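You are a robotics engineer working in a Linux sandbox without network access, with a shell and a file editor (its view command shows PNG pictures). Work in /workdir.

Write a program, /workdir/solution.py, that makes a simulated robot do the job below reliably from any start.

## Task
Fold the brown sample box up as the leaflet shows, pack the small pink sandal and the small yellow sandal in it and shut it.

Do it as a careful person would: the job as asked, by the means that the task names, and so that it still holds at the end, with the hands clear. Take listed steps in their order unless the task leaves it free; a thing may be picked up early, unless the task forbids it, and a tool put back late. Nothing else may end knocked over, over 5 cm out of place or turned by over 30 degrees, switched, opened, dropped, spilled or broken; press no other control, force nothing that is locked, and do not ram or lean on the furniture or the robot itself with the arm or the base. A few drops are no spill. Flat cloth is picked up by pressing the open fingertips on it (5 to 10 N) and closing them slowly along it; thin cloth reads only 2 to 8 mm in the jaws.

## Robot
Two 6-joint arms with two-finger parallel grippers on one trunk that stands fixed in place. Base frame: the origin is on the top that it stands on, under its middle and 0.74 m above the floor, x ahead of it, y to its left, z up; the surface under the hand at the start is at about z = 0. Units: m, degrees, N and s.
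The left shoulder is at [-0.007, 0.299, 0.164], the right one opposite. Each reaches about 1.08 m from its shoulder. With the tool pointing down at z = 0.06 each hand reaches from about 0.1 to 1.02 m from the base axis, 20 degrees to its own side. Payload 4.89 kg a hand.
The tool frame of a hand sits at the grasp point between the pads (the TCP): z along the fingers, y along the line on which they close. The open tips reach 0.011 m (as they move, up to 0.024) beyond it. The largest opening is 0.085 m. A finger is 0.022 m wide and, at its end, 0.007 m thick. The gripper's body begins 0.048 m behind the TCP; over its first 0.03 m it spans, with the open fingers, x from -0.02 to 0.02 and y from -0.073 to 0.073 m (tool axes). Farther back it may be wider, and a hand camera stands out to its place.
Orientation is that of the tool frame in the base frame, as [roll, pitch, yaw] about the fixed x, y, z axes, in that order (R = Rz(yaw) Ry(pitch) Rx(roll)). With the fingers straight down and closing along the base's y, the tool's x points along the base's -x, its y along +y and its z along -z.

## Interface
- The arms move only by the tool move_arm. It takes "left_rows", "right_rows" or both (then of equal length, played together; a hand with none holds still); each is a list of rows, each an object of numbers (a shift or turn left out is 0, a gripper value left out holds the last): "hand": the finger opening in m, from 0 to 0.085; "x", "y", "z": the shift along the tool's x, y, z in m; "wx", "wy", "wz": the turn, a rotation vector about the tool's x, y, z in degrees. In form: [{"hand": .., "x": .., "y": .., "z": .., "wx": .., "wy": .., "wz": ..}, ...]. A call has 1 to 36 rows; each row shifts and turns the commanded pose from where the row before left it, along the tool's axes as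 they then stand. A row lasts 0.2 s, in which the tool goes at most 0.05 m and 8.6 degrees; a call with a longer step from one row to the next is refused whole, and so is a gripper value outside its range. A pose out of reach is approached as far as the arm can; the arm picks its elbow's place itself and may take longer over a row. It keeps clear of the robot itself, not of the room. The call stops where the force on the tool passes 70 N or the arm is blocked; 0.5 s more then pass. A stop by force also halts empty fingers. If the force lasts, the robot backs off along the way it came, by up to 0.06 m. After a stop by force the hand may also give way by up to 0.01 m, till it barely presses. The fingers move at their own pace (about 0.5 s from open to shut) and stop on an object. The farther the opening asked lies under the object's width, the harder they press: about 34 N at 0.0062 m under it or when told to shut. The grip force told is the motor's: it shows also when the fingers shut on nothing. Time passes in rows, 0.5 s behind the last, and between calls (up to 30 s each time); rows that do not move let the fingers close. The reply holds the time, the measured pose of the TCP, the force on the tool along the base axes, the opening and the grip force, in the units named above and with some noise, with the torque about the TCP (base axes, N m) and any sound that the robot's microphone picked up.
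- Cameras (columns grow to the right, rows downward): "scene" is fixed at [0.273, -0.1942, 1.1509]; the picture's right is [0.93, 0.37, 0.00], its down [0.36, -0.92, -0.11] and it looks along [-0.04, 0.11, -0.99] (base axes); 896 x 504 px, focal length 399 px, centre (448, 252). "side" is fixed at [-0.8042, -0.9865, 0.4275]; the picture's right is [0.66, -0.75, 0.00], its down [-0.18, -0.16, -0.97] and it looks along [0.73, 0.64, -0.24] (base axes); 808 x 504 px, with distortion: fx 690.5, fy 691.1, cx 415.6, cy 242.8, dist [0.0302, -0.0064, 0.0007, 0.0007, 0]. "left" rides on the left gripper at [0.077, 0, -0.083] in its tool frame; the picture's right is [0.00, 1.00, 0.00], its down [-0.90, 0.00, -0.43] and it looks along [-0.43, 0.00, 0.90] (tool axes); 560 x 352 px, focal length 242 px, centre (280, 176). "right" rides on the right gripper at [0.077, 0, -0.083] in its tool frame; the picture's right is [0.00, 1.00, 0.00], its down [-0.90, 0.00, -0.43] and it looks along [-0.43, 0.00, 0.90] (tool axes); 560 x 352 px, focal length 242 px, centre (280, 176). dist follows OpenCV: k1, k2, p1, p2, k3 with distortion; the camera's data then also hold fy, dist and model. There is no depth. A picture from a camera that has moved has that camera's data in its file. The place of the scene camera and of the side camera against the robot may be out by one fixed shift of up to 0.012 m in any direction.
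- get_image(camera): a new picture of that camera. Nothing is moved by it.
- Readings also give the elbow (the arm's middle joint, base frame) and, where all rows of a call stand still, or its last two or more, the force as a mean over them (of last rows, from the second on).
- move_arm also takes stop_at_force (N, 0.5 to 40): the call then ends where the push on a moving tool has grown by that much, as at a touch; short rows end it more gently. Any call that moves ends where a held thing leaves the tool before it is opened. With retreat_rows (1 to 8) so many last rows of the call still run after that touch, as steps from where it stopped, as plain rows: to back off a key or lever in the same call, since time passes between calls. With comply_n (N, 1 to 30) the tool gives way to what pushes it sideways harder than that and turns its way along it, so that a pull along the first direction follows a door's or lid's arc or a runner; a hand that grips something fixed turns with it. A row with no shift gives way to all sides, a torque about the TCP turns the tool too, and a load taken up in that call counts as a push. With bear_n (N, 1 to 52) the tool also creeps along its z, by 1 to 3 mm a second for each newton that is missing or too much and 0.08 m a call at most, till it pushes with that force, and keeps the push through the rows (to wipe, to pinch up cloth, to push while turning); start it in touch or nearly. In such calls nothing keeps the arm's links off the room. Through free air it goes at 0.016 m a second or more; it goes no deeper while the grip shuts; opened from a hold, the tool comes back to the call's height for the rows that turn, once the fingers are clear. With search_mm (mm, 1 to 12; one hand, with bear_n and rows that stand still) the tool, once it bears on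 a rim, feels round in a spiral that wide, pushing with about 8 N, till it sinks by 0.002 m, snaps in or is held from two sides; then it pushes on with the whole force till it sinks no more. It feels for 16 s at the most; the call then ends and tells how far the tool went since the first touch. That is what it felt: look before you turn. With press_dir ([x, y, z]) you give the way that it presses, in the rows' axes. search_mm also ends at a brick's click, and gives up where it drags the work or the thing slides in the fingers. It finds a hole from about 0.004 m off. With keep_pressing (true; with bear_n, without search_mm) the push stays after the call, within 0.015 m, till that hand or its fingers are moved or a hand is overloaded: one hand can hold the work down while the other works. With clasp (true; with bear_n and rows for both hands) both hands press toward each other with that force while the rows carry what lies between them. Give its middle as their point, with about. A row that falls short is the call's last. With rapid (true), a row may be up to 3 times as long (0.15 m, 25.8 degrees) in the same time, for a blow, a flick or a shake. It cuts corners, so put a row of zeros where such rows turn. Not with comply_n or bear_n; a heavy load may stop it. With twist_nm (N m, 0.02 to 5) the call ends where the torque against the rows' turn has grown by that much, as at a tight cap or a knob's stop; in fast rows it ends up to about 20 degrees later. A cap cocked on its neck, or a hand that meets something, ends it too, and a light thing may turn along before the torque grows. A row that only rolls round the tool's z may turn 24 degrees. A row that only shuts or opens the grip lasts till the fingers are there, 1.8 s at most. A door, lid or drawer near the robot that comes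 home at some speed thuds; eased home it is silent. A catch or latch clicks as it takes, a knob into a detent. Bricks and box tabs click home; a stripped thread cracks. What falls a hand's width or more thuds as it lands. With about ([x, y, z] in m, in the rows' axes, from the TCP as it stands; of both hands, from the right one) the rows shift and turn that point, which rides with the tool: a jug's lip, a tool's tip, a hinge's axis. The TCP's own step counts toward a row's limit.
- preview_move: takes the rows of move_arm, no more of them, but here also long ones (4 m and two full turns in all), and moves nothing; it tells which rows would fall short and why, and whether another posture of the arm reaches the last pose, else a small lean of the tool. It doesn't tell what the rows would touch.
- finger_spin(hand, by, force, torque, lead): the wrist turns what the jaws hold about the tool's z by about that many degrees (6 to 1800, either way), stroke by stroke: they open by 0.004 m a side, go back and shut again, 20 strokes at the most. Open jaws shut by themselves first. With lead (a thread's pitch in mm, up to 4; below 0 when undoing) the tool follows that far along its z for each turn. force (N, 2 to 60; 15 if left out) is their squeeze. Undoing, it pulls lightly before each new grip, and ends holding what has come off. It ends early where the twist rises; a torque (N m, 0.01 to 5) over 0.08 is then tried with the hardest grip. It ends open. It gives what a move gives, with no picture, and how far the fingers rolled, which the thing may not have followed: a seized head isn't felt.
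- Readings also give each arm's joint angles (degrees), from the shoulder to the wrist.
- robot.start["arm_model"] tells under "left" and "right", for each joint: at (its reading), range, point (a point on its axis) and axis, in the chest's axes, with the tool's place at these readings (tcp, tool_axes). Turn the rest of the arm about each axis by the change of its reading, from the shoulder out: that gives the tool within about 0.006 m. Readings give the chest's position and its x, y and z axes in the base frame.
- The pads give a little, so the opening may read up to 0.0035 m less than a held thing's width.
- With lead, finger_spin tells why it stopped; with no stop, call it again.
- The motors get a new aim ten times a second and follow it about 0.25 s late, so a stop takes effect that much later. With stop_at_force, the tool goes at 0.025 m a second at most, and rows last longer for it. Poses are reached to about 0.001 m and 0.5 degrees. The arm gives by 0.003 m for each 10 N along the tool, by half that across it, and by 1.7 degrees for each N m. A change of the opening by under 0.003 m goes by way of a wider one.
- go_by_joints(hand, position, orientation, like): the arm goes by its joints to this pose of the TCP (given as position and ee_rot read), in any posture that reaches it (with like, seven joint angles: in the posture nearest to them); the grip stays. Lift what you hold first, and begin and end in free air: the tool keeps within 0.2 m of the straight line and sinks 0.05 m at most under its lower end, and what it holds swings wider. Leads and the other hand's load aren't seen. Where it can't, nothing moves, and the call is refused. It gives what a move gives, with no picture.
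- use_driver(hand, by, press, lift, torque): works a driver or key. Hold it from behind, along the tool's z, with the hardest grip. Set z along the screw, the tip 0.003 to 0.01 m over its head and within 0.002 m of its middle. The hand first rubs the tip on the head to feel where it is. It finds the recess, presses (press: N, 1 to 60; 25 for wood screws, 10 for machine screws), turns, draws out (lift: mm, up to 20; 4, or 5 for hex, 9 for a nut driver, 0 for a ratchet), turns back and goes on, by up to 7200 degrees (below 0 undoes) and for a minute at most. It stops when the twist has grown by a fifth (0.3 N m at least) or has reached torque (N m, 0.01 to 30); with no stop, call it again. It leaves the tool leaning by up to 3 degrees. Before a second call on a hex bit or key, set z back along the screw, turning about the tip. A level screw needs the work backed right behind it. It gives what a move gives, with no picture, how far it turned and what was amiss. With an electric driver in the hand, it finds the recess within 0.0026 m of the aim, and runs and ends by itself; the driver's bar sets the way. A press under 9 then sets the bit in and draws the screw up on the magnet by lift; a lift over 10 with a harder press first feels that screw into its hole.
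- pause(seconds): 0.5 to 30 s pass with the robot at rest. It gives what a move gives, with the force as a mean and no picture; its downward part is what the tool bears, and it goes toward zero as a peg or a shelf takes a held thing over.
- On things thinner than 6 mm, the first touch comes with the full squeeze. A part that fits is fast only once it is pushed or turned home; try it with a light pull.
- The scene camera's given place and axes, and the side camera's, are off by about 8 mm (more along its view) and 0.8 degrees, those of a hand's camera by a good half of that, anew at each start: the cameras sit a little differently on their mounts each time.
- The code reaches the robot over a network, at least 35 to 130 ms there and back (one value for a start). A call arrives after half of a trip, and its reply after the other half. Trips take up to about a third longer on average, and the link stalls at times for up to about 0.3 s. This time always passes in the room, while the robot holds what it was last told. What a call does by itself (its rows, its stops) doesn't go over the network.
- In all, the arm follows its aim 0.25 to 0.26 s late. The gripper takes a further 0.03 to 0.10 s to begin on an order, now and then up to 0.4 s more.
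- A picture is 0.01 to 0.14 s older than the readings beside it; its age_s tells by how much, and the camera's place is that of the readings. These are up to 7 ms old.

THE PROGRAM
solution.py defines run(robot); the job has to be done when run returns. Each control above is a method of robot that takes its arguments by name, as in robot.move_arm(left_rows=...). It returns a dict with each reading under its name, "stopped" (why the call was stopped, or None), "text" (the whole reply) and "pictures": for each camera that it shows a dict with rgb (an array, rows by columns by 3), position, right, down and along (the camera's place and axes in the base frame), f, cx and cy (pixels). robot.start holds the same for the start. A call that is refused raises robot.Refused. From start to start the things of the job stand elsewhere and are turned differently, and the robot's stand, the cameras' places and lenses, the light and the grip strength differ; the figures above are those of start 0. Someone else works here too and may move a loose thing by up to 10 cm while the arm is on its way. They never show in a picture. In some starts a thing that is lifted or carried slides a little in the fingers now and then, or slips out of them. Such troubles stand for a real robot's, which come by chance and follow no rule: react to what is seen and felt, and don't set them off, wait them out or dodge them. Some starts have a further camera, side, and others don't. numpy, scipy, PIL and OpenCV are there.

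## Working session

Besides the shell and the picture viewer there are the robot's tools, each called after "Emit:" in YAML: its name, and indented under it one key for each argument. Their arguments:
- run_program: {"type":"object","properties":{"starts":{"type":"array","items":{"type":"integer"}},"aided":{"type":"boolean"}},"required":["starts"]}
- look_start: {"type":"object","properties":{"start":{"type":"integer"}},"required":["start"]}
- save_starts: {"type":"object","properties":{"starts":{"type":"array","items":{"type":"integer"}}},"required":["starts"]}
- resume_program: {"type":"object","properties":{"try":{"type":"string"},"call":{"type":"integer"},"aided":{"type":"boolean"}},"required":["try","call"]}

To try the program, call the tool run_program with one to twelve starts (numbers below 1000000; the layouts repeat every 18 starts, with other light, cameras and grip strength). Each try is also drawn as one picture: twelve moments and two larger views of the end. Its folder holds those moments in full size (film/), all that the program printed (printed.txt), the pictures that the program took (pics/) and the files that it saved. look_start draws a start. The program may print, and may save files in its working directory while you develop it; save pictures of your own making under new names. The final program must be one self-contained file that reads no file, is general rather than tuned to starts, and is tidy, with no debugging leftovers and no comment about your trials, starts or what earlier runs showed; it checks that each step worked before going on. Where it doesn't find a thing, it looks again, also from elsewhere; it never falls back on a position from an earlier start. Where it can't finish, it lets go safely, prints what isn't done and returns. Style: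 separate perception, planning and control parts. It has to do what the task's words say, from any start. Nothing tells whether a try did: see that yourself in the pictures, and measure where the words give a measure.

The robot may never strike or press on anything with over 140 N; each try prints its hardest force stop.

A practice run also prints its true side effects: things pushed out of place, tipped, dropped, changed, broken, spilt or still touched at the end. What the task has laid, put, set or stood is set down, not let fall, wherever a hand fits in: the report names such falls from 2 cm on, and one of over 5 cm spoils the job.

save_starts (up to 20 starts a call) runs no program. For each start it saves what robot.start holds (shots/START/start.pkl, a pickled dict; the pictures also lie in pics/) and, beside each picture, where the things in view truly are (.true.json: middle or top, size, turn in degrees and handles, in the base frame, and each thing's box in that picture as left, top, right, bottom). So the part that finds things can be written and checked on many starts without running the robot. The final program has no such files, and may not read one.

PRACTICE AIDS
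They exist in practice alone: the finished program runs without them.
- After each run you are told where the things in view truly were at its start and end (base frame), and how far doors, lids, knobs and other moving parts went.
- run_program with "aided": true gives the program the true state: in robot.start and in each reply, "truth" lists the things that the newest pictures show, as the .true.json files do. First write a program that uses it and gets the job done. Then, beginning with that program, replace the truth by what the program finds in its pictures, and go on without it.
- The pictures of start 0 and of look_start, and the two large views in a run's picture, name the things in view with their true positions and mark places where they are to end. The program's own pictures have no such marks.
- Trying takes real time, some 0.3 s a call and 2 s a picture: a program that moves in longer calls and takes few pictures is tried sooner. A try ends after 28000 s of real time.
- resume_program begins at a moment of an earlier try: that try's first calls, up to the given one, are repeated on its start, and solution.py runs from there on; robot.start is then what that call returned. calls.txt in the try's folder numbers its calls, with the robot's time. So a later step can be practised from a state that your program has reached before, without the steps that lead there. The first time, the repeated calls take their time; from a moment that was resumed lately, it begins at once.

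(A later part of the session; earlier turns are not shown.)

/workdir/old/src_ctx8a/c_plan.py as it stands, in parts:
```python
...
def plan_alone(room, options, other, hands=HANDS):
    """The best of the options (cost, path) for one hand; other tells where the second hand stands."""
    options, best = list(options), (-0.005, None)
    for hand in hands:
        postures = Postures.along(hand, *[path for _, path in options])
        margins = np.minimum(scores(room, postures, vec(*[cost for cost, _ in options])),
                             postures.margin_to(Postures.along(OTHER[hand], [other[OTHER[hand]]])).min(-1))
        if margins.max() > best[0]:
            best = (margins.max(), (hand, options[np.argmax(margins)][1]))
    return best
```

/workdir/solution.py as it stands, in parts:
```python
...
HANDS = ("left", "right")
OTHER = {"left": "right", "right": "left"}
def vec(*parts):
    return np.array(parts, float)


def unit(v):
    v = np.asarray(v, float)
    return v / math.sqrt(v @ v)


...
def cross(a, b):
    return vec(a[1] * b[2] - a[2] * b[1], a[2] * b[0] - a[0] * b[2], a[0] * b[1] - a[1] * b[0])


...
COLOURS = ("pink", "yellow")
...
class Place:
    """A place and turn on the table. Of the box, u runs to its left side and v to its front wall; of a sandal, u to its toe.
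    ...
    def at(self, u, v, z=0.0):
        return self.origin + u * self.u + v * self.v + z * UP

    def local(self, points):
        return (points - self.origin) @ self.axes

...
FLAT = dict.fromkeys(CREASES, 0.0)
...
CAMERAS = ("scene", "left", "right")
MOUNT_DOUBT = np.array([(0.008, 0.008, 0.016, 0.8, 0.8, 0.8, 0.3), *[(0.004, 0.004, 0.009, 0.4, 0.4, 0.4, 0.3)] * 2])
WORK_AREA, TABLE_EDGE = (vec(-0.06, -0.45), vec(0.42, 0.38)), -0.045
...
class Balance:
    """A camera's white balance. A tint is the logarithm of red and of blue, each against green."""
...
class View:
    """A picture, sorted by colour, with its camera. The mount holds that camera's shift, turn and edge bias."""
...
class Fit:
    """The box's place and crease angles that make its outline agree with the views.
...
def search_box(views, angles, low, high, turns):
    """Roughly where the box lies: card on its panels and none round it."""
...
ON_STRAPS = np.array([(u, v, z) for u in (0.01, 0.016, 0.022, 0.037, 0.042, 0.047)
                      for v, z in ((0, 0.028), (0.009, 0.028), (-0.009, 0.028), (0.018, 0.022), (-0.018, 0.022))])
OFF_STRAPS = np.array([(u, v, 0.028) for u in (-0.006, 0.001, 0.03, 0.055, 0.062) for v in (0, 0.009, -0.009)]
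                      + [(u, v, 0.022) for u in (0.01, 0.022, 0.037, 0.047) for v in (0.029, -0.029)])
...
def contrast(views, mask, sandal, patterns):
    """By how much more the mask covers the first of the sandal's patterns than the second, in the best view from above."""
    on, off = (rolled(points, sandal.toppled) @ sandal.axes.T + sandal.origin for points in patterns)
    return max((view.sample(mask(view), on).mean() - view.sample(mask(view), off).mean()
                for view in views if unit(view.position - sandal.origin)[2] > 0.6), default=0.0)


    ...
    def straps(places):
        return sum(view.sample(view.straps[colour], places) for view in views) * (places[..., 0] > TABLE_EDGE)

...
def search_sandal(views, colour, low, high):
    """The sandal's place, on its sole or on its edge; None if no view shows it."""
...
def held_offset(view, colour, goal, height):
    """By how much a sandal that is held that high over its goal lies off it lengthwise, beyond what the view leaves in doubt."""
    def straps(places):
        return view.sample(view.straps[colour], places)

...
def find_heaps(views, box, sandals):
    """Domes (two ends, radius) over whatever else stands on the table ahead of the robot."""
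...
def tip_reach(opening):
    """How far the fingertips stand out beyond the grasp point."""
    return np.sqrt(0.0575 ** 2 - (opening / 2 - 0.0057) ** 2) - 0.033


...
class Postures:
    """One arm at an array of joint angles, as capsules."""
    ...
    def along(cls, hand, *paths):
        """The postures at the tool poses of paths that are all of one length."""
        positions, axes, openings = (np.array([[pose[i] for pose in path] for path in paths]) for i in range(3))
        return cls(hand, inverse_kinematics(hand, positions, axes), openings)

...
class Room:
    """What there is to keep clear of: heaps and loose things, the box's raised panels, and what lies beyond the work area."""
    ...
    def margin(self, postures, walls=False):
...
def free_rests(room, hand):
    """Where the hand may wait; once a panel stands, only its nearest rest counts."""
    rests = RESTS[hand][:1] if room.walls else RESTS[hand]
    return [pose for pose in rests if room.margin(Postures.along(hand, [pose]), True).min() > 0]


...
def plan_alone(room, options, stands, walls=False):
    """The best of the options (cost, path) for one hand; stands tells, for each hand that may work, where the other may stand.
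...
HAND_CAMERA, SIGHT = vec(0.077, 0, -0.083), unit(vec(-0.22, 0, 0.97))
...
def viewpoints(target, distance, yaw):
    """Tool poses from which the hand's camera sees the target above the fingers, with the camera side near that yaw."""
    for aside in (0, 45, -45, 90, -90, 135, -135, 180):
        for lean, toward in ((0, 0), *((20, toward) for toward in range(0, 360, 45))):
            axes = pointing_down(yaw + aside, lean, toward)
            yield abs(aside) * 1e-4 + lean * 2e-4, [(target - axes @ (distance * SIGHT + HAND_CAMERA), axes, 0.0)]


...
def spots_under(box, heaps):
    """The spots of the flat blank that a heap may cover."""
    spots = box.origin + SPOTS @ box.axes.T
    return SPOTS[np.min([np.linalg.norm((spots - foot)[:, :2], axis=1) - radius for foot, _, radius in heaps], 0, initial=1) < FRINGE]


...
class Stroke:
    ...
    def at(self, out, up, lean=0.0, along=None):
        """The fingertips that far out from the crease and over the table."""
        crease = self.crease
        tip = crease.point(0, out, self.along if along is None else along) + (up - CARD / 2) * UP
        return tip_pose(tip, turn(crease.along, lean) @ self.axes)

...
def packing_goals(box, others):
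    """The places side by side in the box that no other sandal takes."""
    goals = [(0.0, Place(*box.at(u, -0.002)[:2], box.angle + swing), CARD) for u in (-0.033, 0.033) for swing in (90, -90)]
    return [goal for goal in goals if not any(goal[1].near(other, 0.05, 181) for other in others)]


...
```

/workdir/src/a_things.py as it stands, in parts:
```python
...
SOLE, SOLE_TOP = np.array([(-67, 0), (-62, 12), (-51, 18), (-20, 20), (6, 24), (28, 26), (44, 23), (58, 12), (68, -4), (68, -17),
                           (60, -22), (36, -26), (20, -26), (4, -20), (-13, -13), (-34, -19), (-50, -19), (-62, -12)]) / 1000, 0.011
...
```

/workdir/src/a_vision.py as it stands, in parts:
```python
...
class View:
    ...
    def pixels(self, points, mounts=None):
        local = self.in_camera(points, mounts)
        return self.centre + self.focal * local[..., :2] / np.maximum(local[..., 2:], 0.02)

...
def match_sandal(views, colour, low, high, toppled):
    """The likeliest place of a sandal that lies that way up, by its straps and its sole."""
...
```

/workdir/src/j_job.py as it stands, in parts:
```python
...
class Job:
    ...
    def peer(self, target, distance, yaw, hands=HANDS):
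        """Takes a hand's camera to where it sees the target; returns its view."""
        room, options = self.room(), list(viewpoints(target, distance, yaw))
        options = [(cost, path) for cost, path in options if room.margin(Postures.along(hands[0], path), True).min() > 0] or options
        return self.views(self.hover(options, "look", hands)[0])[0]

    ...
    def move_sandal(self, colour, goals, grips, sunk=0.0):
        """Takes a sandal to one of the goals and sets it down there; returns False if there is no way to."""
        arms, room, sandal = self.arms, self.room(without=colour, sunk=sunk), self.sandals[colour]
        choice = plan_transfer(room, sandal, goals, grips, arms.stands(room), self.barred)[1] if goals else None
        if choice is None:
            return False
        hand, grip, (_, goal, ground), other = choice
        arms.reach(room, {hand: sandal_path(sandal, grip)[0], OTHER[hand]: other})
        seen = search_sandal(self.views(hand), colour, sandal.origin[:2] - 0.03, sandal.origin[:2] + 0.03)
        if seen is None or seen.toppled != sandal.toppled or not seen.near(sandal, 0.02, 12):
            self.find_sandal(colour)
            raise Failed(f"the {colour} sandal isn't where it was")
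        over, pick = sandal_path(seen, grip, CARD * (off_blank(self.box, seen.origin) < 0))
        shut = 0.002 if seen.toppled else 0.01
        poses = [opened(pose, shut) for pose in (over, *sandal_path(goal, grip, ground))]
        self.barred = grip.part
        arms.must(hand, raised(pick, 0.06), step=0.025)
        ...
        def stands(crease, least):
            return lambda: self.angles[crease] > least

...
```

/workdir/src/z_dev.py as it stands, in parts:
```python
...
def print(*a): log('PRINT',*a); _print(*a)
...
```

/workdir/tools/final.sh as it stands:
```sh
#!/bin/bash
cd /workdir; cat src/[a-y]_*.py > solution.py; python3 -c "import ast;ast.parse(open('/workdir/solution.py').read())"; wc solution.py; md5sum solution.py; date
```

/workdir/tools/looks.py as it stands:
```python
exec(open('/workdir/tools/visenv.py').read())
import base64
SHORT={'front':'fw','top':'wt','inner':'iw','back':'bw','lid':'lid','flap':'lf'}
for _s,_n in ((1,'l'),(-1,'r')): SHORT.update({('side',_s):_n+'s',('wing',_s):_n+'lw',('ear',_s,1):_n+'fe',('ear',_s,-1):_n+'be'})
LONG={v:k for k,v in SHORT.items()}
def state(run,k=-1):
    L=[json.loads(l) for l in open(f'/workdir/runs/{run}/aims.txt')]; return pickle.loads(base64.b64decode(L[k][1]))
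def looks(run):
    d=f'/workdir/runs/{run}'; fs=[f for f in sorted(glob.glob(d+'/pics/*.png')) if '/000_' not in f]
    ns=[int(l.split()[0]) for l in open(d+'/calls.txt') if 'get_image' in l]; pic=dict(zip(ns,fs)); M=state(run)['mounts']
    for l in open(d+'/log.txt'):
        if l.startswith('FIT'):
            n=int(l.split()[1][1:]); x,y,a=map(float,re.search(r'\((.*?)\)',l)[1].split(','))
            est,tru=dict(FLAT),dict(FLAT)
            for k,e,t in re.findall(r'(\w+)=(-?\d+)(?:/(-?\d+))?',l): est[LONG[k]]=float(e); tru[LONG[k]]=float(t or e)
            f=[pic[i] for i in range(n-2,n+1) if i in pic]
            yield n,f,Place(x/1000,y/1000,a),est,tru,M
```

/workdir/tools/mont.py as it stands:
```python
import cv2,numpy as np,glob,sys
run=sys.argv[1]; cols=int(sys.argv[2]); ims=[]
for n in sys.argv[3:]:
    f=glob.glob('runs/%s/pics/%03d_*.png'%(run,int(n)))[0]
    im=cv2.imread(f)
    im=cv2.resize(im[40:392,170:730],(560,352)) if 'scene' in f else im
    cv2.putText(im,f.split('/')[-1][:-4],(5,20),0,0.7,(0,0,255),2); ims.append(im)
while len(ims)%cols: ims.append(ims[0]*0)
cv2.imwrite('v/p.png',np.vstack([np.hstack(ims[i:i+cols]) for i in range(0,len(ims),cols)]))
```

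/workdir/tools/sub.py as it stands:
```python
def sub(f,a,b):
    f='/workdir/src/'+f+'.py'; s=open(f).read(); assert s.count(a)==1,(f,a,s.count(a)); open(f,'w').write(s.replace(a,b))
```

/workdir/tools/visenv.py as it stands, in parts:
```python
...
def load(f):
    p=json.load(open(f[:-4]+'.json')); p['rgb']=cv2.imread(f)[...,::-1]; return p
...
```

View /workdir/v/p.png

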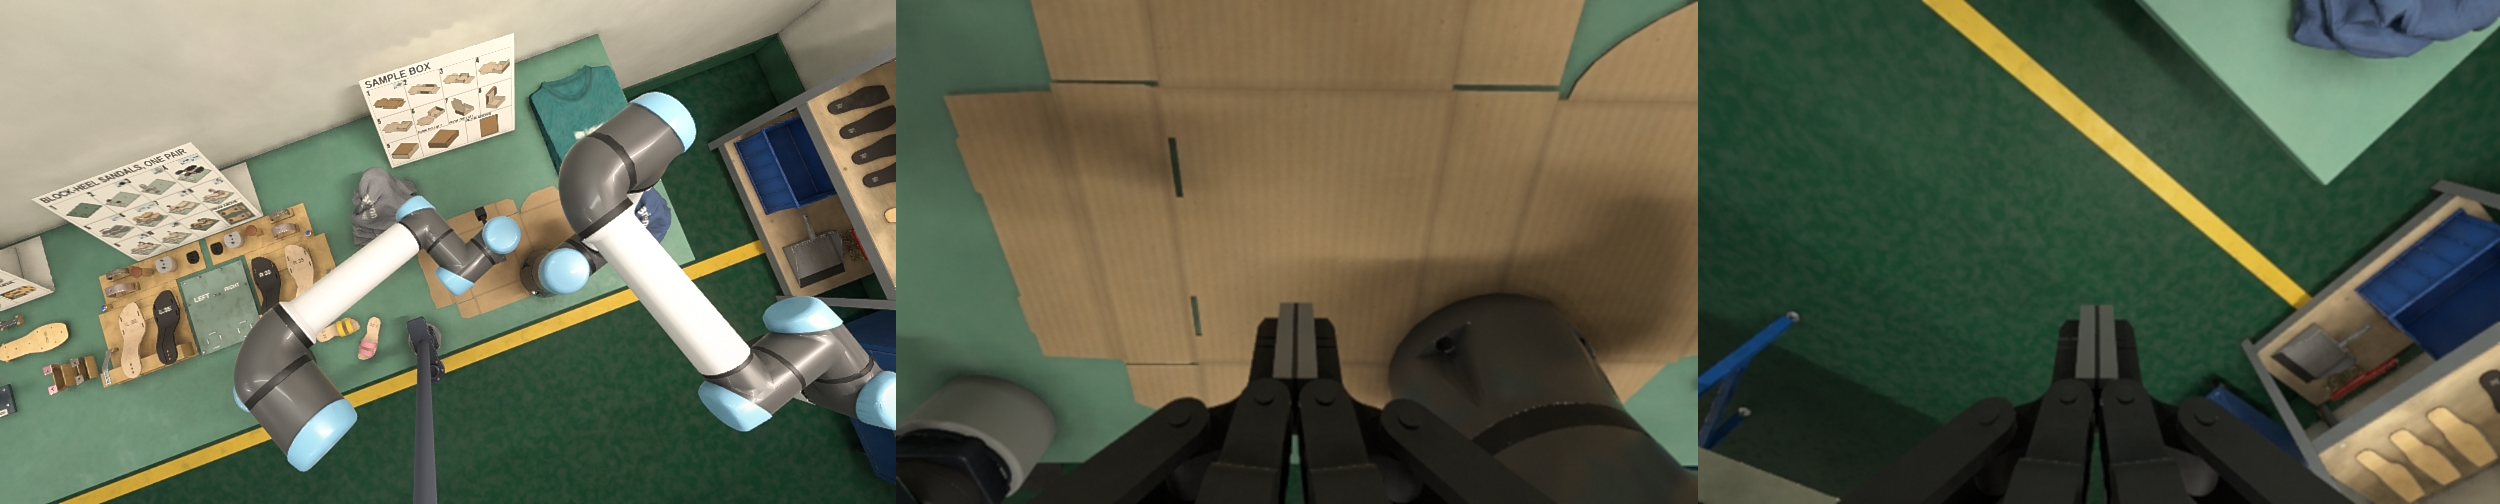

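```bash
cd /workdir && cat tools/jobof.py; sed -n '/^def plan_alone/,/^def /p;/^def spots_under/,/^def /p;/^def covered/,/^def /p;/^def chosen/,/^class /p;/^def find_heaps/,/^# /p' solution.py; python3 tools/mont.py 111_start104 4 371 378 387 393 398 407 413 420 425 427 447 453; cp v/p.png v/p104.png
```

```text
exec(open('/workdir/tools/looks.py').read())
class J(Job):
    def __init__(s): pass
def job_of(run,k):
    st=state(run,k); j=J(); vars(j).update(st); j.box=Place(*j.box); j.sandals={c:Place(*p) for c,p in j.sandals.items()}; j.packed={c:Place(*p) for c,p in j.packed.items()}; return j
def find_heaps(views, box, sandals):
    """Domes (two ends, radius) over whatever else stands on the table ahead of the robot."""
    cell = 0.01
    grid = grid_over((0.17, -0.72), (46, 110), cell)

    def open_to(view, height):
        ground = view.position + (grid + height * UP - view.position) * view.position[2] / (view.position[2] - height)
        known = [(off_blank(box, ground) < cell) & (view.sample(view.card, ground) > 0.5)]
        known += [(np.abs(sandal.local(ground)) < (0.08, 0.04, 1)).all(-1) for sandal in sandals]
        return np.any(known, 0) | (view.sample(view.green * (view.red > -0.6), ground) > 0.5)

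    free = np.all([np.any([open_to(view, height) for view in views], 0) for height in (0.0, 0.04)], 0)
    patches, _ = ndimage.label(free)
    depth = cell * (ndimage.distance_transform_edt(patches != np.argmax(np.bincount(patches[free]))) - 0.5)
    left, domes = depth.copy(), []
    while left.max() > 0.012 and len(domes) < 60:
        spot = np.unravel_index(np.argmax(left), left.shape)
        top = min(0.6 * depth[spot], 0.15 - depth[spot])
        domes.append((grid[spot] + min(0.0, top) * UP, grid[spot] + top * UP, depth[spot]))
        left[np.linalg.norm(grid - grid[spot], axis=-1) + depth < 1.1 * depth[spot] + 0.014] = 0
    return domes


def covered(views, spots):
def covered(views, spots):
    """Those of the spots at which no view shows the card or the ground."""
    """Those of the spots at which no view shows the card or the ground."""
    return spots[np.max([view.sample(view.known, spots) for view in views], 0) < 0.3]
    return spots[np.max([view.sample(view.known, spots) for view in views], 0) < 0.3]


# ----------------------------------------------------------------------------------------------
# ----------------------------------------------------------------------------------------------
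# Planning: arm kinematics and clearances
# ----------------------------------------------------------------------------------------------

MIRROR = {"right": vec(1, 1, 1), "left": vec(1, -1, 1)}
SHOULDER = vec(0.06, -0.42, 0.164)
JOINT_RANGE = np.array([[-170, 170], [-95, 112], [2, 164], [-66, 273], [-170, 170], [-175, 175]], float)
UPPER_ARM, FOREARM, WRIST_OFFSET, WRIST_LINK, TOOL_LENGTH = 0.425, 0.392, 0.134, 0.1, 0.242
RADII = vec(0.082, 0.06, 0.05, 0.065, 0.038, 0.04, 0.04, 0.04,
            0.042, 0.024, *[0.011, 0.011, 0.018, 0.018, 0.014, 0.014], *[0.006] * 4)
FOREARM_LINK, HAND_LINK, PAD_LINK = 4, 8, 16
POLE = [((0, 0, 0), (0, 0, 0.04), 0.05), ((0.03, 0, 0.085), (-0.1, 0, 0.085), 0.035), ((-0.01, 0, 0.09), (-0.16, 0, 1.0), 0.035)]
FOOTINGS = [(SHOULDER * m * vec(1, 1, 0), SHOULDER * m, 0.095) for m in MIRROR.values()]


def capsules(parts):
def plan_alone(room, options, stands, walls=False):
    """The best of the options (cost, path) for one hand; stands tells, for each hand that may work, where the other may stand.

    Returns its score, and the working hand with the option's number and the other hand's pose."""
    options, best = list(options), (HOPELESS, None)
    for hand, others in stands.items():
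        postures = Postures.along(hand, *[path for _, path in options])
        costs = vec(*[cost for cost, _ in options])
        own = room.scores(postures, costs, walls)
        kept = np.flatnonzero(own > best[0])
        for rank, other in enumerate(others if len(kept) else ()):
            apart = postures[kept].margin_to(Postures.along(OTHER[hand], [other])).min(-1)
            margins = np.minimum(own[kept], apart + 0.01 - costs[kept]) - 0.003 * rank - (apart < 0)
            if margins.max() > best[0]:
                best = (margins.max(), (hand, kept[np.argmax(margins)], other))
    return best


# ----------------------------------------------------------------------------------------------
# Planning: looks and moves of the whole box
# ----------------------------------------------------------------------------------------------

HAND_CAMERA, SIGHT = vec(0.077, 0, -0.083), unit(vec(-0.22, 0, 0.97))
SIDE_PLACE, FRONT_PLACE, FLAP_PLACE = Place(0.2, -0.135, 28), Place(0.16, -0.13, -4), Place(0.16, -0.19, 45)
WING_PLACE, LID_PLACE = Place(0.155, -0.195, 65), Place(0.19, -0.13, 37)
WORK_PLACES = (SIDE_PLACE, FRONT_PLACE, FLAP_PLACE, WING_PLACE, LID_PLACE)


def viewpoints(target, distance, yaw):
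def spots_under(box, heaps):
    """The spots of the flat blank that a heap may cover."""
    spots = box.origin + SPOTS @ box.axes.T
    return SPOTS[np.min([np.linalg.norm((spots - foot)[:, :2], axis=1) - radius for foot, _, radius in heaps], 0, initial=1) < FRINGE]


def drag_paths(box, goal, load):
def chosen(scored, what):
    if scored[1] is None:
        raise Failed(f"no room to {what}")
    return scored[1]


class Job:
```

View /workdir/v/p104.png

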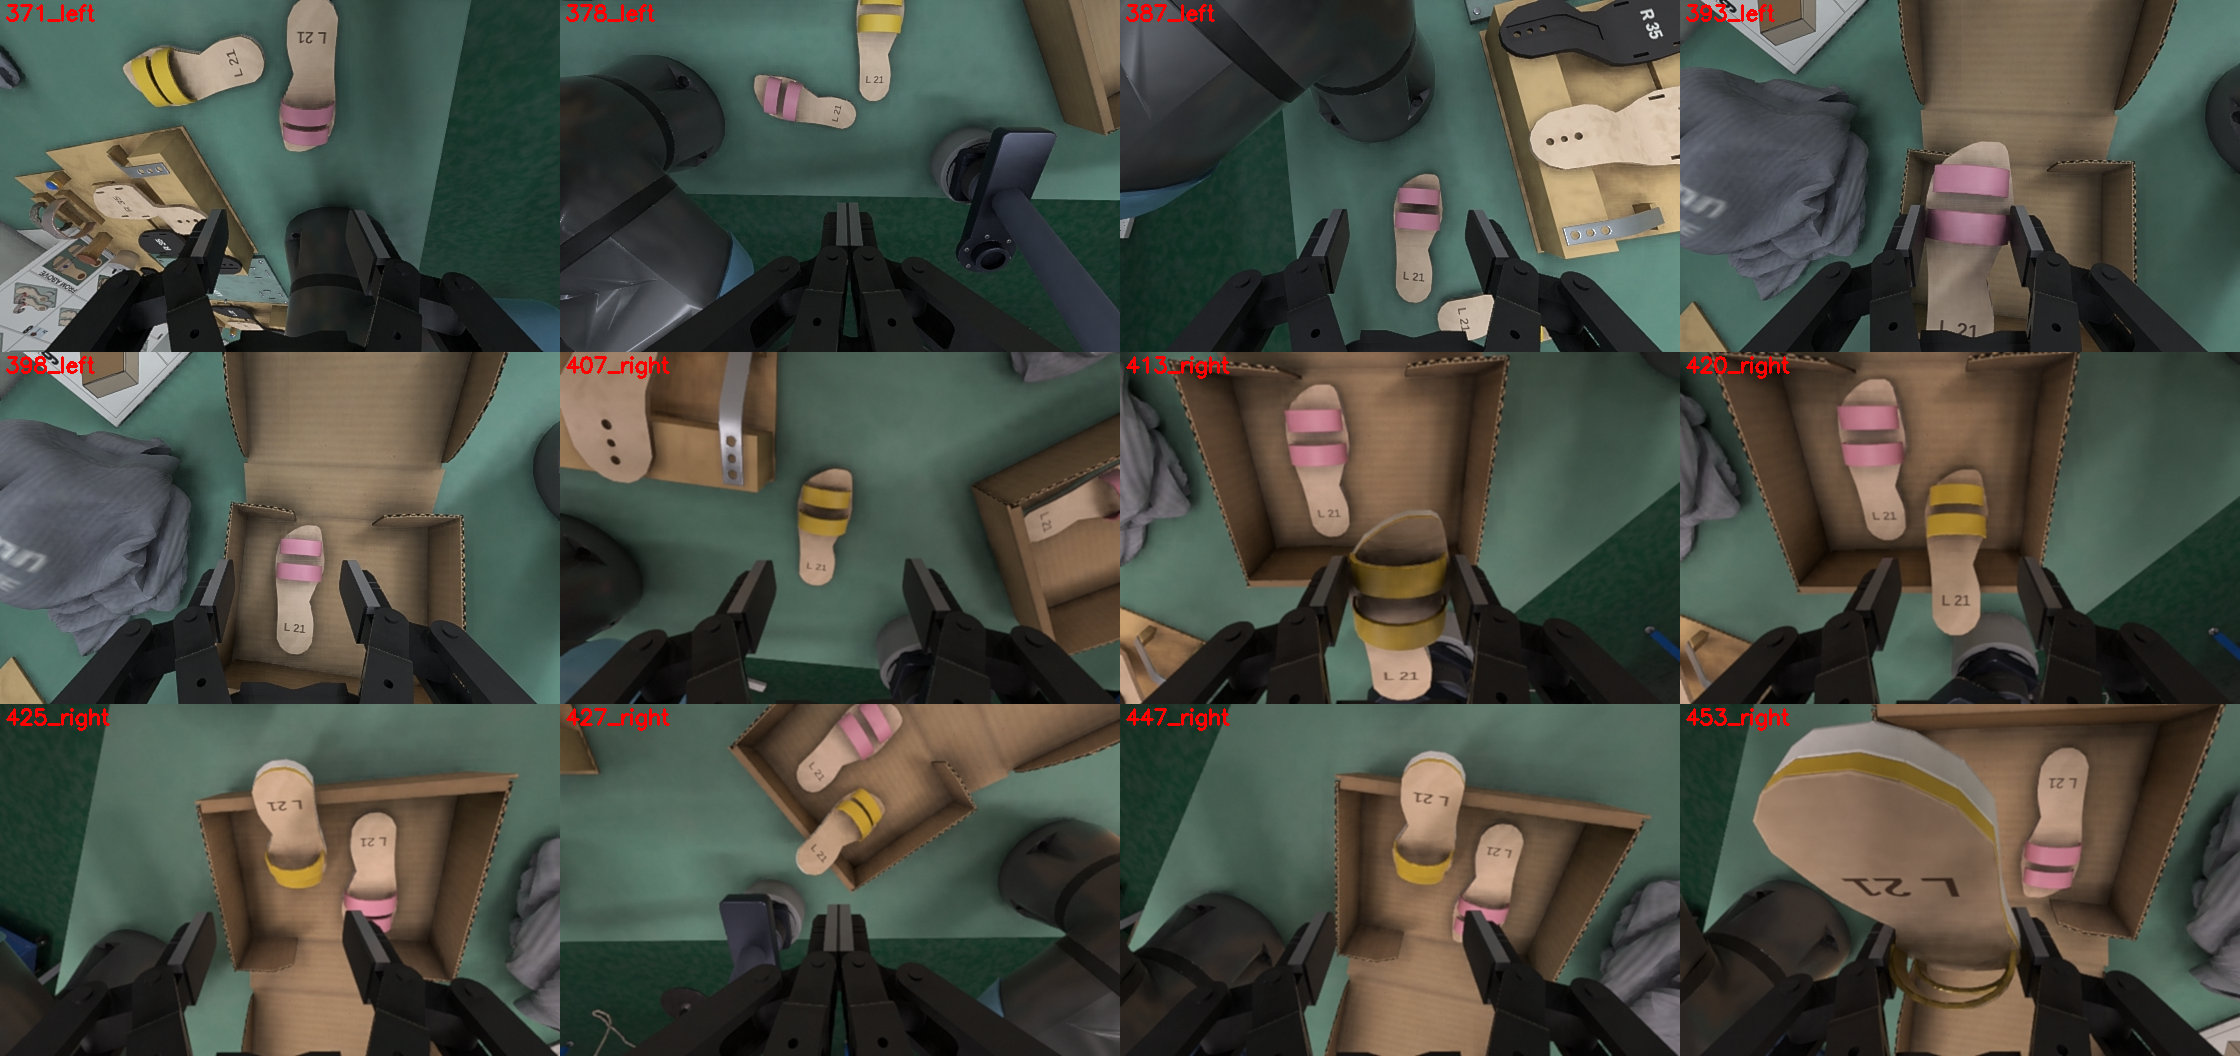

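```bash
cd /workdir && cat > /tmp/r125.py <<'E'
import glob,json,pickle
exec(open('/workdir/solution.py').read())
def pic(run,n):
    f=glob.glob('/workdir/runs/%s/pics/%03d_*.png'%(run,n))[0]
    p=json.load(open(f[:-3]+'json')); p['rgb']=cv2.imread(f)[...,::-1].copy()
    return f.split('_')[-1][:-4],p
def tool(p):
    al,ri=vec(*p['along']),vec(*p['right']); dn=cross(al,ri)
    C=np.column_stack([ri,dn,al]); c=unit(vec(-0.43,0,0.903)); T=np.column_stack([vec(0,1,0),cross(c,vec(0,1,0)),c])
    A=Rotation.from_matrix(C@T.T).as_matrix()
    return vec(*p['position'])-A@HAND_CAMERA,A,0.0
def survey(run):
    mounts,bal=np.zeros(MOUNT_DOUBT.shape),{n:Balance() for n in CAMERAS}
    def V(n):
        name,p=pic(run,n); return View(name,p,mounts,bal[name])
    ns=sorted(int(f.split('/')[-1][:3]) for f in glob.glob('/workdir/runs/%s/pics/*.png'%run)); ns=[n for n in ns if n][:13]
    views=[V(n) for n in ns]
    fit=Fit(views[:11],search_box(views[3:11],FLAT,*WORK_AREA,range(0,360,4)),FLAT,calibrate=True)
    return V,views,fit
E
cat > /tmp/a.py <<'E'
exec(open('/tmp/r125.py').read())
run='111_start125'
V,views,fit=survey(run)
sand=[search_sandal(views[-2:],c,*WORK_AREA) for c in COLOURS]
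heaps=find_heaps(views,fit.box,[s for s in sand if s])
sp=spots_under(fit.box,heaps); box=Place(0.168,-0.272,0); w=box.origin+sp@box.axes.T
print(len(sp),w.mean(0),w.min(0),w.max(0),HANDS)
print([(tuple(h[1].round(2)),round(h[2],3)) for h in heaps if h[0][0]<0.42 and h[0][1]<0.1])
room=Room(heaps); aim={'left':tool(pic(run,72)[1]),'right':tool(pic(run,73)[1])}
for yaw in (90,0):
  for d in (0.3,0.38):
    opts=list(viewpoints(w.mean(0),d,yaw))
    st={h:[aim[OTHER[h]],*free_rests(room,OTHER[h])] for h in HANDS}
    for h in HANDS:
        f=[(c,p) for c,p in opts if room.margin(Postures.along(h,p),True).min()>0]
        print(yaw,d,h,len(f),f and plan_alone(room,f,st)[0],f and plan_alone(room,f,{h:st[h]})[0],plan_alone(room,opts,st)[0])
E
cat > /tmp/b.py <<'E'
exec(open('/tmp/r125.py').read())
run='111_start104'
V,views,fit=survey(run)
old=best_place
def best_place(*a):
    global s
    s=old(*a); return s
box=Place(0.191,-0.132,37)
for n,c in ((393,'pink'),(413,'yellow'),(453,'yellow')):
    pos,A,_=tool(pic(run,n)[1]); tip=pos+tip_reach(0.052)*A[:,2]
    goal=min((g[1] for g in packing_goals(box,[])),key=lambda g:np.linalg.norm((g.at(0.022,0)-tip)[:2]))
    goal=Place(*(tip-0.022*goal.u)[:2],goal.angle); v=V(n)
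    o=held_offset(v,c,goal,0.125)
    print(n,box.local(goal.origin).round(3),goal.angle,'lean',round(math.degrees(math.acos(-A[2,2]))),'corr',round(o@goal.u,4),goal.local(s.origin).round(4),contrast([v],lambda view:view.straps[c],s,(ON_STRAPS,OFF_STRAPS)))
print(box.local(tool(pic(run,413)[1])[0]),box.local(tool(pic(run,420)[1])[0]))
E
(timeout 100 python3 /tmp/a.py > /tmp/a.out 2>&1 &) ; timeout 100 python3 /tmp/b.py; sleep 3; cat /tmp/a.out | sed 's/np.float64//g'
```

```text
393 [ 0.032 -0.002  0.   ] -53.0 lean 35 corr 0.0 [0.0006 0.0008 0.    ] 0.9680706
413 [-0.034  0.     0.   ] 127.0 lean 0 corr 0.0 [-0.001  0.002  0.   ] 0.8251302
453 [-0.031  0.     0.   ] -53.0 lean 9 corr 0.0 [ 0.0224 -0.0169  0.    ] 0.4005916
[-0.03407669  0.02229631  0.15190597] [-0.03367126  0.02497515  0.13952842]
92 [ 0.262      -0.57786957  0.003     ] [ 0.24  -0.624  0.003] [ 0.304 -0.552  0.003] ('left', 'right')
[(((0.17), (-0.72), (0.04)), (0.065)), (((0.36), (-0.65), (0.04)), (0.065)), (((0.41), (0.03), (0.04)), (0.065)), (((0.32), (-0.6), (0.02)), (0.025)), (((0.37), (0.08), (0.02)), (0.025)), (((0.34), (-0.02), (0.01)), (0.023))]
90 0.3 left 3 -0.005 -0.005 0.027
90 0.3 right 47 0.027 0.027 0.027
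90 0.38 left 8 0.006641619321081544 -0.005 0.027
90 0.38 right 59 0.027 0.027 0.027
0 0.3 left 3 -0.005 -0.005 0.027
0 0.3 right 47 0.027 0.027 0.027
0 0.38 left 8 0.0038559274610845363 -0.005 0.027
0 0.38 right 59 0.027 0.027 0.027
```

```bash
cd /workdir && cat > /tmp/b.py <<'E'
exec(open('/tmp/r125.py').read())
run='111_start104'
V,views,fit=survey(run)
ims=[]
for n,c in ((407,'yellow'),(371,'yellow'),(378,'yellow'),(402,'yellow')):
    v=V(n); s=search_sandal([v],c,*WORK_AREA); f=match_sandal([v],c,*WORK_AREA,0)
    print(n,s and (s.origin.round(3),s.angle,s.toppled),f.origin.round(3),f.angle,contrast([v],lambda view:view.straps[c],f,(ON_STRAPS,OFF_STRAPS)))
    if s:
        t=search_sandal([v],c,s.origin[:2]-0.03,s.origin[:2]+0.03); print('  local',t and (t.origin.round(3),t.angle))
        o=s.at(0.058,0); t=search_sandal([v],c,o[:2]-0.03,o[:2]+0.03); print('  local flipped',t and (t.origin.round(3),t.angle))
    im=pic(run,n)[1]['rgb'][...,::-1].copy(); m=np.dstack([np.clip(v.pale*100+80,0,255)]*3).astype(np.uint8)
    for I in (im,m):
        for q in v.pixels(np.column_stack([SOLE,0*SOLE[:,0]+SOLE_TOP])@f.axes.T+f.origin): cv2.circle(I,tuple(int(x) for x in q),2,(0,0,255),-1)
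    ims.append(np.vstack([cv2.resize(I[40:392,170:730] if I.shape[0]>400 else I,(560,352)) for I in (im,m)]))
cv2.imwrite('/workdir/v/p.png',np.hstack(ims))
E
timeout 100 python3 /tmp/b.py; ls runs/111_start104/pics | grep png | head -40 | tr '\n' ' '
```

```text
407 (array([0.152, 0.141, 0.   ]), np.float64(-1.5), 0) [0.152 0.141 0.   ] -1.5 1.0
  local (array([0.152, 0.141, 0.   ]), np.float64(-1.5))
  local flipped (array([0.211, 0.14 , 0.   ]), np.float64(178.5))
371 (array([0.15 , 0.141, 0.   ]), np.float64(-1.5), 0) [0.15  0.141 0.   ] -1.5 0.7880548
  local (array([0.15 , 0.141, 0.   ]), np.float64(-1.5))
  local flipped (array([0.207, 0.14 , 0.   ]), np.float64(-180.0))
378 (array([0.151, 0.141, 0.   ]), np.float64(-1.5), 0) [0.151 0.141 0.   ] -1.5 0.6128255
  local (array([0.151, 0.141, 0.   ]), np.float64(-1.5))
  local flipped (array([0.209, 0.139, 0.   ]), np.float64(178.5))
402 (array([0.153, 0.137, 0.   ]), np.float64(-1.5), 0) [0.153 0.137 0.   ] -1.5 0.90738934
  local (array([0.153, 0.137, 0.   ]), np.float64(-1.5))
  local flipped (array([0.211, 0.134, 0.   ]), np.float64(176.0))
000_left.png 000_right.png 000_scene.png 000_side.png 001_scene.png 002_left.png 003_right.png 007_right.png 009_right.png 012_right.png 013_scene.png 019_left.png 021_left.png 024_left.png 025_scene.png 028_left.png 029_scene.png 032_left.png 044_left.png 048_scene.png 049_left.png 050_right.png 068_scene.png 069_left.png 070_right.png 074_scene.png 075_left.png 076_right.png 085_scene.png 086_left.png 087_right.png 104_scene.png 105_left.png 106_right.png 110_scene.png 111_left.png 112_right.png 124_scene.png 125_left.png 126_right.png 
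```

View /workdir/v/p.png

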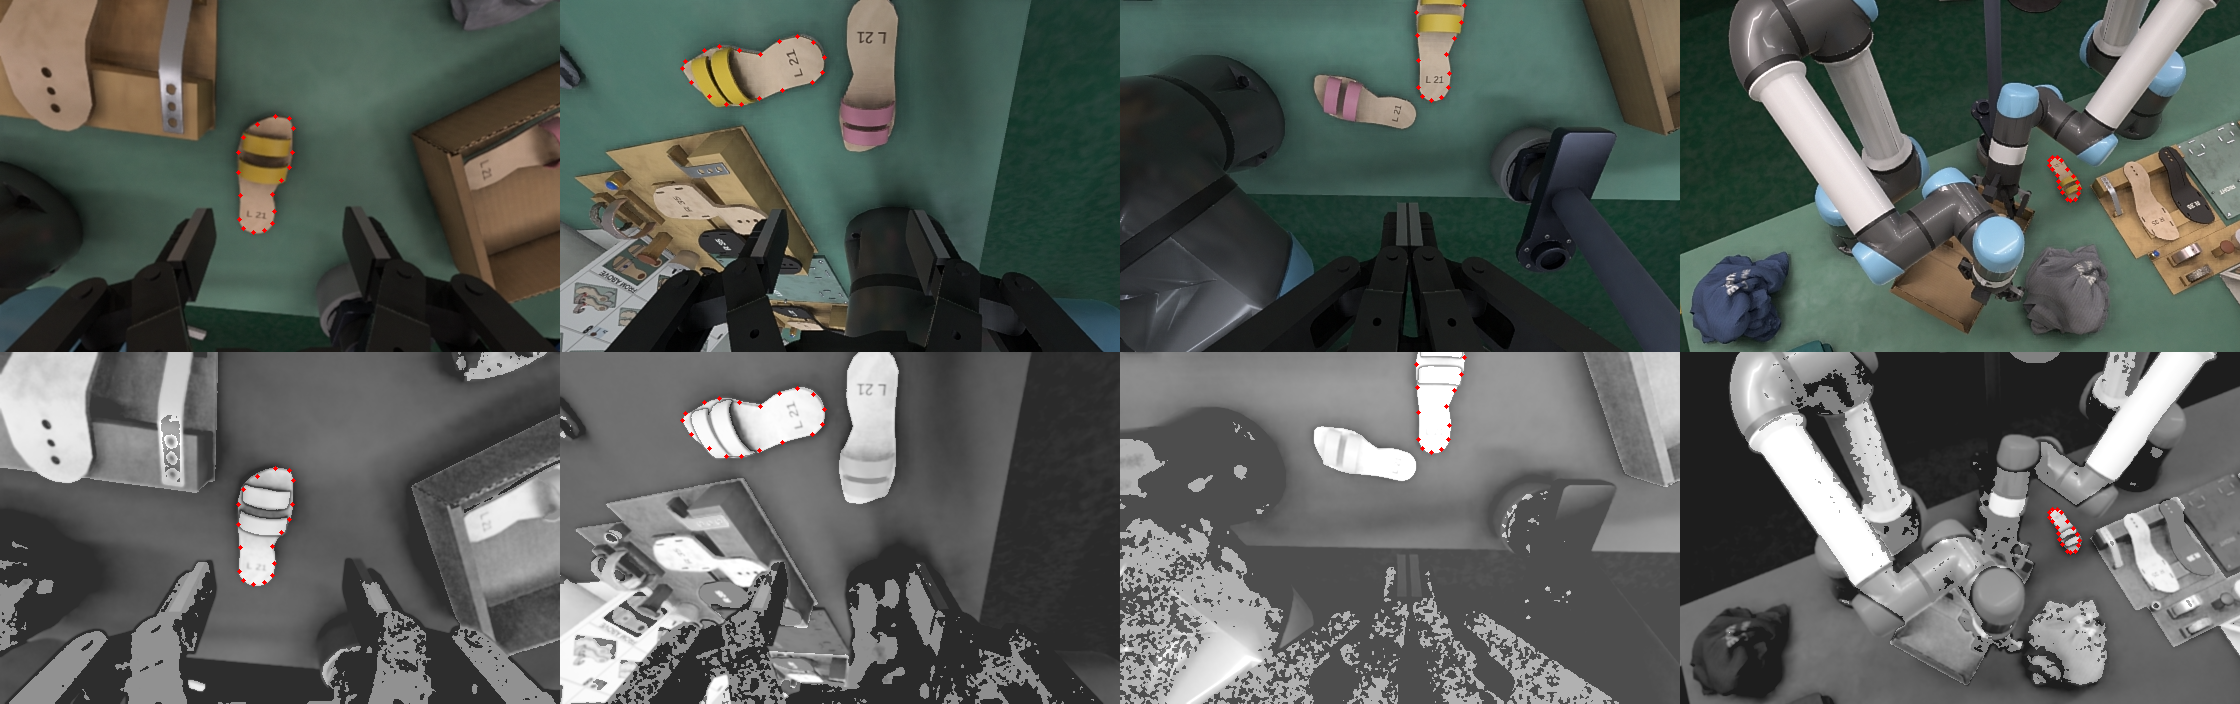

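```bash
cd /workdir && cat > /tmp/c.py <<'E'
import sys
exec(open('/tmp/r125.py').read())
run='111_start'+sys.argv[1]
V,views,fit=survey(run)
old=best_place
def best_place(*a):
    global s
    s=old(*a); return s
box=Place(0.191,-0.131,36.5)
fs=sorted(glob.glob('/workdir/runs/%s/pics/*.png'%run))[-45:]
ns=[int(f.split('/')[-1][:3]) for f in fs]
held=[n for n in ns if n-1 not in ns and n+1 not in ns and np.abs(box.local(tool(pic(run,n)[1])[0])[:2]).max()<0.07 and abs(tool(pic(run,n)[1])[0][2]-0.153)<0.012]
for n,c in zip(held[-2:],COLOURS):
    pos,A,_=tool(pic(run,n)[1]); tip=pos+tip_reach(0.052)*A[:,2]
    goal,al=min(((g[1],al) for g in packing_goals(box,[]) for al in (0.022,-0.037)),key=lambda g:np.linalg.norm((g[0].at(g[1],0)-tip)[:2]))
    goal=Place(*(tip-al*goal.u)[:2],goal.angle); v=V(n)
    o=held_offset(v,c,goal,0.125)
    print(run,n,c,al,goal.angle,'lean',round(math.degrees(math.acos(-A[2,2]))),'corr',round(1000*o@goal.u,1),(1000*goal.local(s.origin)[:2]).round(1),round(float(contrast([v],lambda view:view.straps[c],s,(ON_STRAPS,OFF_STRAPS))),2))
E
nproc; for s in 105 106 108 111 112 121 123 124 134 145; do OMP_NUM_THREADS=1 timeout 60 python3 /tmp/c.py $s > /tmp/c$s.out 2>&1 & done; wait; cat /tmp/c1??.out
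python3 - <<'E'
exec(open('/workdir/tools/sub.py').read())
sub('j_job','''        options = [(cost, path) for cost, path in options if room.margin(Postures.along(hands[0], path), True).min() > 0] or options
''','''        for hand in hands:
            clear = [(cost, path) for cost, path in options if room.margin(Postures.along(hand, path), True).min() > 0]
            if clear and plan_alone(room, clear, self.arms.stands(room, hands))[1]:
                options = clear
                break
''')
sub('j_job','sandal.origin[:2] - 0.03, sandal.origin[:2] + 0.03)','sandal.origin[:2] - 0.075, sandal.origin[:2] + 0.075)')
E
```

```text
2
111_start105 372 pink 0.022 126.5 lean 0 corr 0.0 [0.6 0.8] 0.69
111_start105 392 yellow 0.022 126.5 lean 17 corr 0.0 [3.2 2.6] 0.0
111_start106 364 pink 0.022 126.5 lean 9 corr 0.0 [-1.8  2.6] 0.71
111_start106 384 yellow 0.022 126.5 lean 0 corr -2.2 [-7.2  0.4] 0.68
111_start108 363 pink 0.022 -53.5 lean 35 corr 0.0 [1.2 1.6] 0.96
111_start108 382 yellow 0.022 126.5 lean 0 corr 0.0 [-0.6 -0.8] 0.69
111_start111 371 pink 0.022 126.5 lean 9 corr 0.0 [2.8 0.4] 0.93
111_start111 391 yellow 0.022 126.5 lean 9 corr 0.0 [-0.6 -0.8] 0.69
111_start112 369 pink 0.022 126.5 lean 9 corr 0.0 [1. 3.] 0.93
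111_start112 388 yellow 0.022 126.5 lean 0 corr 0.0 [-0.2  1.4] 0.94
111_start121 366 pink 0.022 126.5 lean 9 corr 0.0 [-3.8  1.6] 0.7
111_start121 386 yellow 0.022 -53.5 lean 9 corr 0.0 [ 1. -2.] 0.76
111_start123 365 pink 0.022 126.5 lean 9 corr 0.0 [-2. -1.] 0.86
111_start123 385 yellow 0.022 -53.5 lean 0 corr 0.0 [2. 1.] 0.73
111_start124 369 pink 0.022 126.5 lean 9 corr 0.0 [-2. -1.] 0.91
111_start124 389 yellow 0.022 -53.5 lean 0 corr 0.0 [-0.6 -0.8] 0.89
111_start134 370 pink 0.022 126.5 lean 9 corr 0.0 [0.4 2.2] 0.75
111_start134 390 yellow 0.022 -53.5 lean 0 corr 0.0 [-4.8 -1.4] 0.76
111_start145 353 pink 0.022 -53.5 lean 19 corr 0.0 [4.8 1.4] 0.65
111_start145 373 yellow 0.022 126.5 lean 9 corr 0.0 [-2. -1.] 0.8
```

```bash
cd /workdir && tools/final.sh && awk 'length>140' solution.py; cat > /tmp/d.py <<'E'
import sys
exec(open('/tmp/r125.py').read())
for d in sorted(glob.glob('/workdir/runs/%s_start*'%sys.argv[1])):
  run=d.split('/')[-1]
  try:
    V,views,fit=survey(run)
    ns=sorted(int(f.split('/')[-1][:3]) for f in glob.glob(d+'/pics/*.png')); out=[]
    for n in ns:
        if n<30 or n-1 in ns or n+1 in ns: continue
        pos,A,_=tool(pic(run,n)[1]); tip=pos+tip_reach(0.052)*A[:,2]
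        if not(0.115<tip[2]<0.15 and tip[1]>-0.05): continue
        v=V(n); r=[]
        for c in COLOURS:
            s=search_sandal([v],c,tip[:2]-0.075,tip[:2]+0.075)
            if s and abs(s.local(tip)[1])<0.012: r.append('%s%d%s'%(c[0],1000*s.local(tip)[0],'T' if s.toppled else ''))
        out.append('%d:%s'%(n,','.join(r)))
    print(run,*out,flush=True)
  except Exception as e: print(run,repr(e)[:80])
E
for s in 108 111; do OMP_NUM_THREADS=1 timeout 80 python3 /tmp/d.py $s > /tmp/d$s.out 2>&1 & done; wait; cat /tmp/d1??.out
```

```text
  2123  13494 110030 solution.py
cce6782ef9f0969b364c010c41eec702  solution.py
108_start100 31:y22 43:y20 356:p21 375:y19
108_start101 32:y25 45:y24 350:p23 368:y22
108_start102 31:y20 44:y23 361:p24 379:y20
108_start104 31:y24 43:y20 376:p23 394:y41
108_start109 31:y22 43:y23 376:p25 394:y20
108_start110 31:y24 44:y23 377:p17 395:y15
108_start86 32:y21 48:y24 60:y22 378:p23 396:y19
108_start89 32:y21 45:y22 364:p21 383:y18
108_start95 31:y21 44:y23 411:p24 430:y24
108_start97 31:y22 44:y21 348:p24 366:y22
108_start98 34:y21 46:y25 360:p20 379:y27
108_start99 31:y22 43:y22 349:p20 367:y21
111_start104 32:y24 44:y21 371:p22 387:p21 407:y40
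111_start105 35:y24 48:y21 350:p21 366:p24 386:y17
111_start106 32:y26 44:y22 358:p22 378:
111_start108 31:y22 43:y22 129: 357:p23 376:y23
111_start111 35:y21 48:p-60,y23 365:p21 385:y21
111_start112 31:y19 46:y23 58:y21 363:p21 382:y19
111_start121 32:p-68,y22 44:y20 360:p23 380:y23
111_start123 30:y24 43:y23 109: 359:p20 379:y25
111_start124 32:y24 44:y20 363:p19 383:y19
111_start125 32:y23 45:y22
111_start134 32:p23 45:p21 48:y22 61:y21 364:p22,y-68 384:
111_start145 31:y23 43:y22 347:p24 367:y24
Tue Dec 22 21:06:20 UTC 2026
```

```bash
cd /workdir && cat > /tmp/e.py <<'E'
exec(open('/tmp/r125.py').read())
ims=[]
for run,n in (('111_start106',378),('111_start134',384)):
    V,views,fit=survey(run); v=V(n); pos,A,_=tool(pic(run,n)[1]); tip=pos+tip_reach(0.052)*A[:,2]
    im=pic(run,n)[1]['rgb'][...,::-1].copy()
    for w in (0.04,0.075):
        s=search_sandal([v],'yellow',tip[:2]-w,tip[:2]+w); print(run,w,s and (s.origin.round(3),s.angle,s.toppled,s.local(tip).round(3)))
    if s:
        for q in v.pixels(np.column_stack([SOLE,0*SOLE[:,0]+SOLE_TOP])@s.axes.T+s.origin): cv2.circle(im,tuple(int(x) for x in q),2,(0,0,255),-1)
    ims.append(im)
cv2.imwrite('/workdir/v/p.png',np.hstack(ims))
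E
python3 /tmp/e.py; diff old/final_v7.py solution.py; cp solution.py old/final_v8.py
```

```text
111_start106 0.04 (array([0.152, 0.138, 0.   ]), np.float64(1.5), 0, array([ 0.025, -0.013,  0.129]))
111_start106 0.075 (array([0.152, 0.138, 0.   ]), np.float64(1.5), 0, array([ 0.025, -0.013,  0.129]))
111_start134 0.04 (array([0.18 , 0.139, 0.   ]), np.float64(-180.0), 0, array([0.018, 0.014, 0.131]))
111_start134 0.075 (array([0.18 , 0.139, 0.   ]), np.float64(-180.0), 0, array([0.018, 0.014, 0.131]))
1754c1754,1758
<         options = [(cost, path) for cost, path in options if room.margin(Postures.along(hands[0], path), True).min() > 0] or options
---
>         for hand in hands:
>             clear = [(cost, path) for cost, path in options if room.margin(Postures.along(hand, path), True).min() > 0]
>             if clear and plan_alone(room, clear, self.arms.stands(room, hands))[1]:
>                 options = clear
>                 break
2020c2024
<         seen = search_sandal(self.views(hand), colour, sandal.origin[:2] - 0.03, sandal.origin[:2] + 0.03)
---
>         seen = search_sandal(self.views(hand), colour, sandal.origin[:2] - 0.075, sandal.origin[:2] + 0.075)
```

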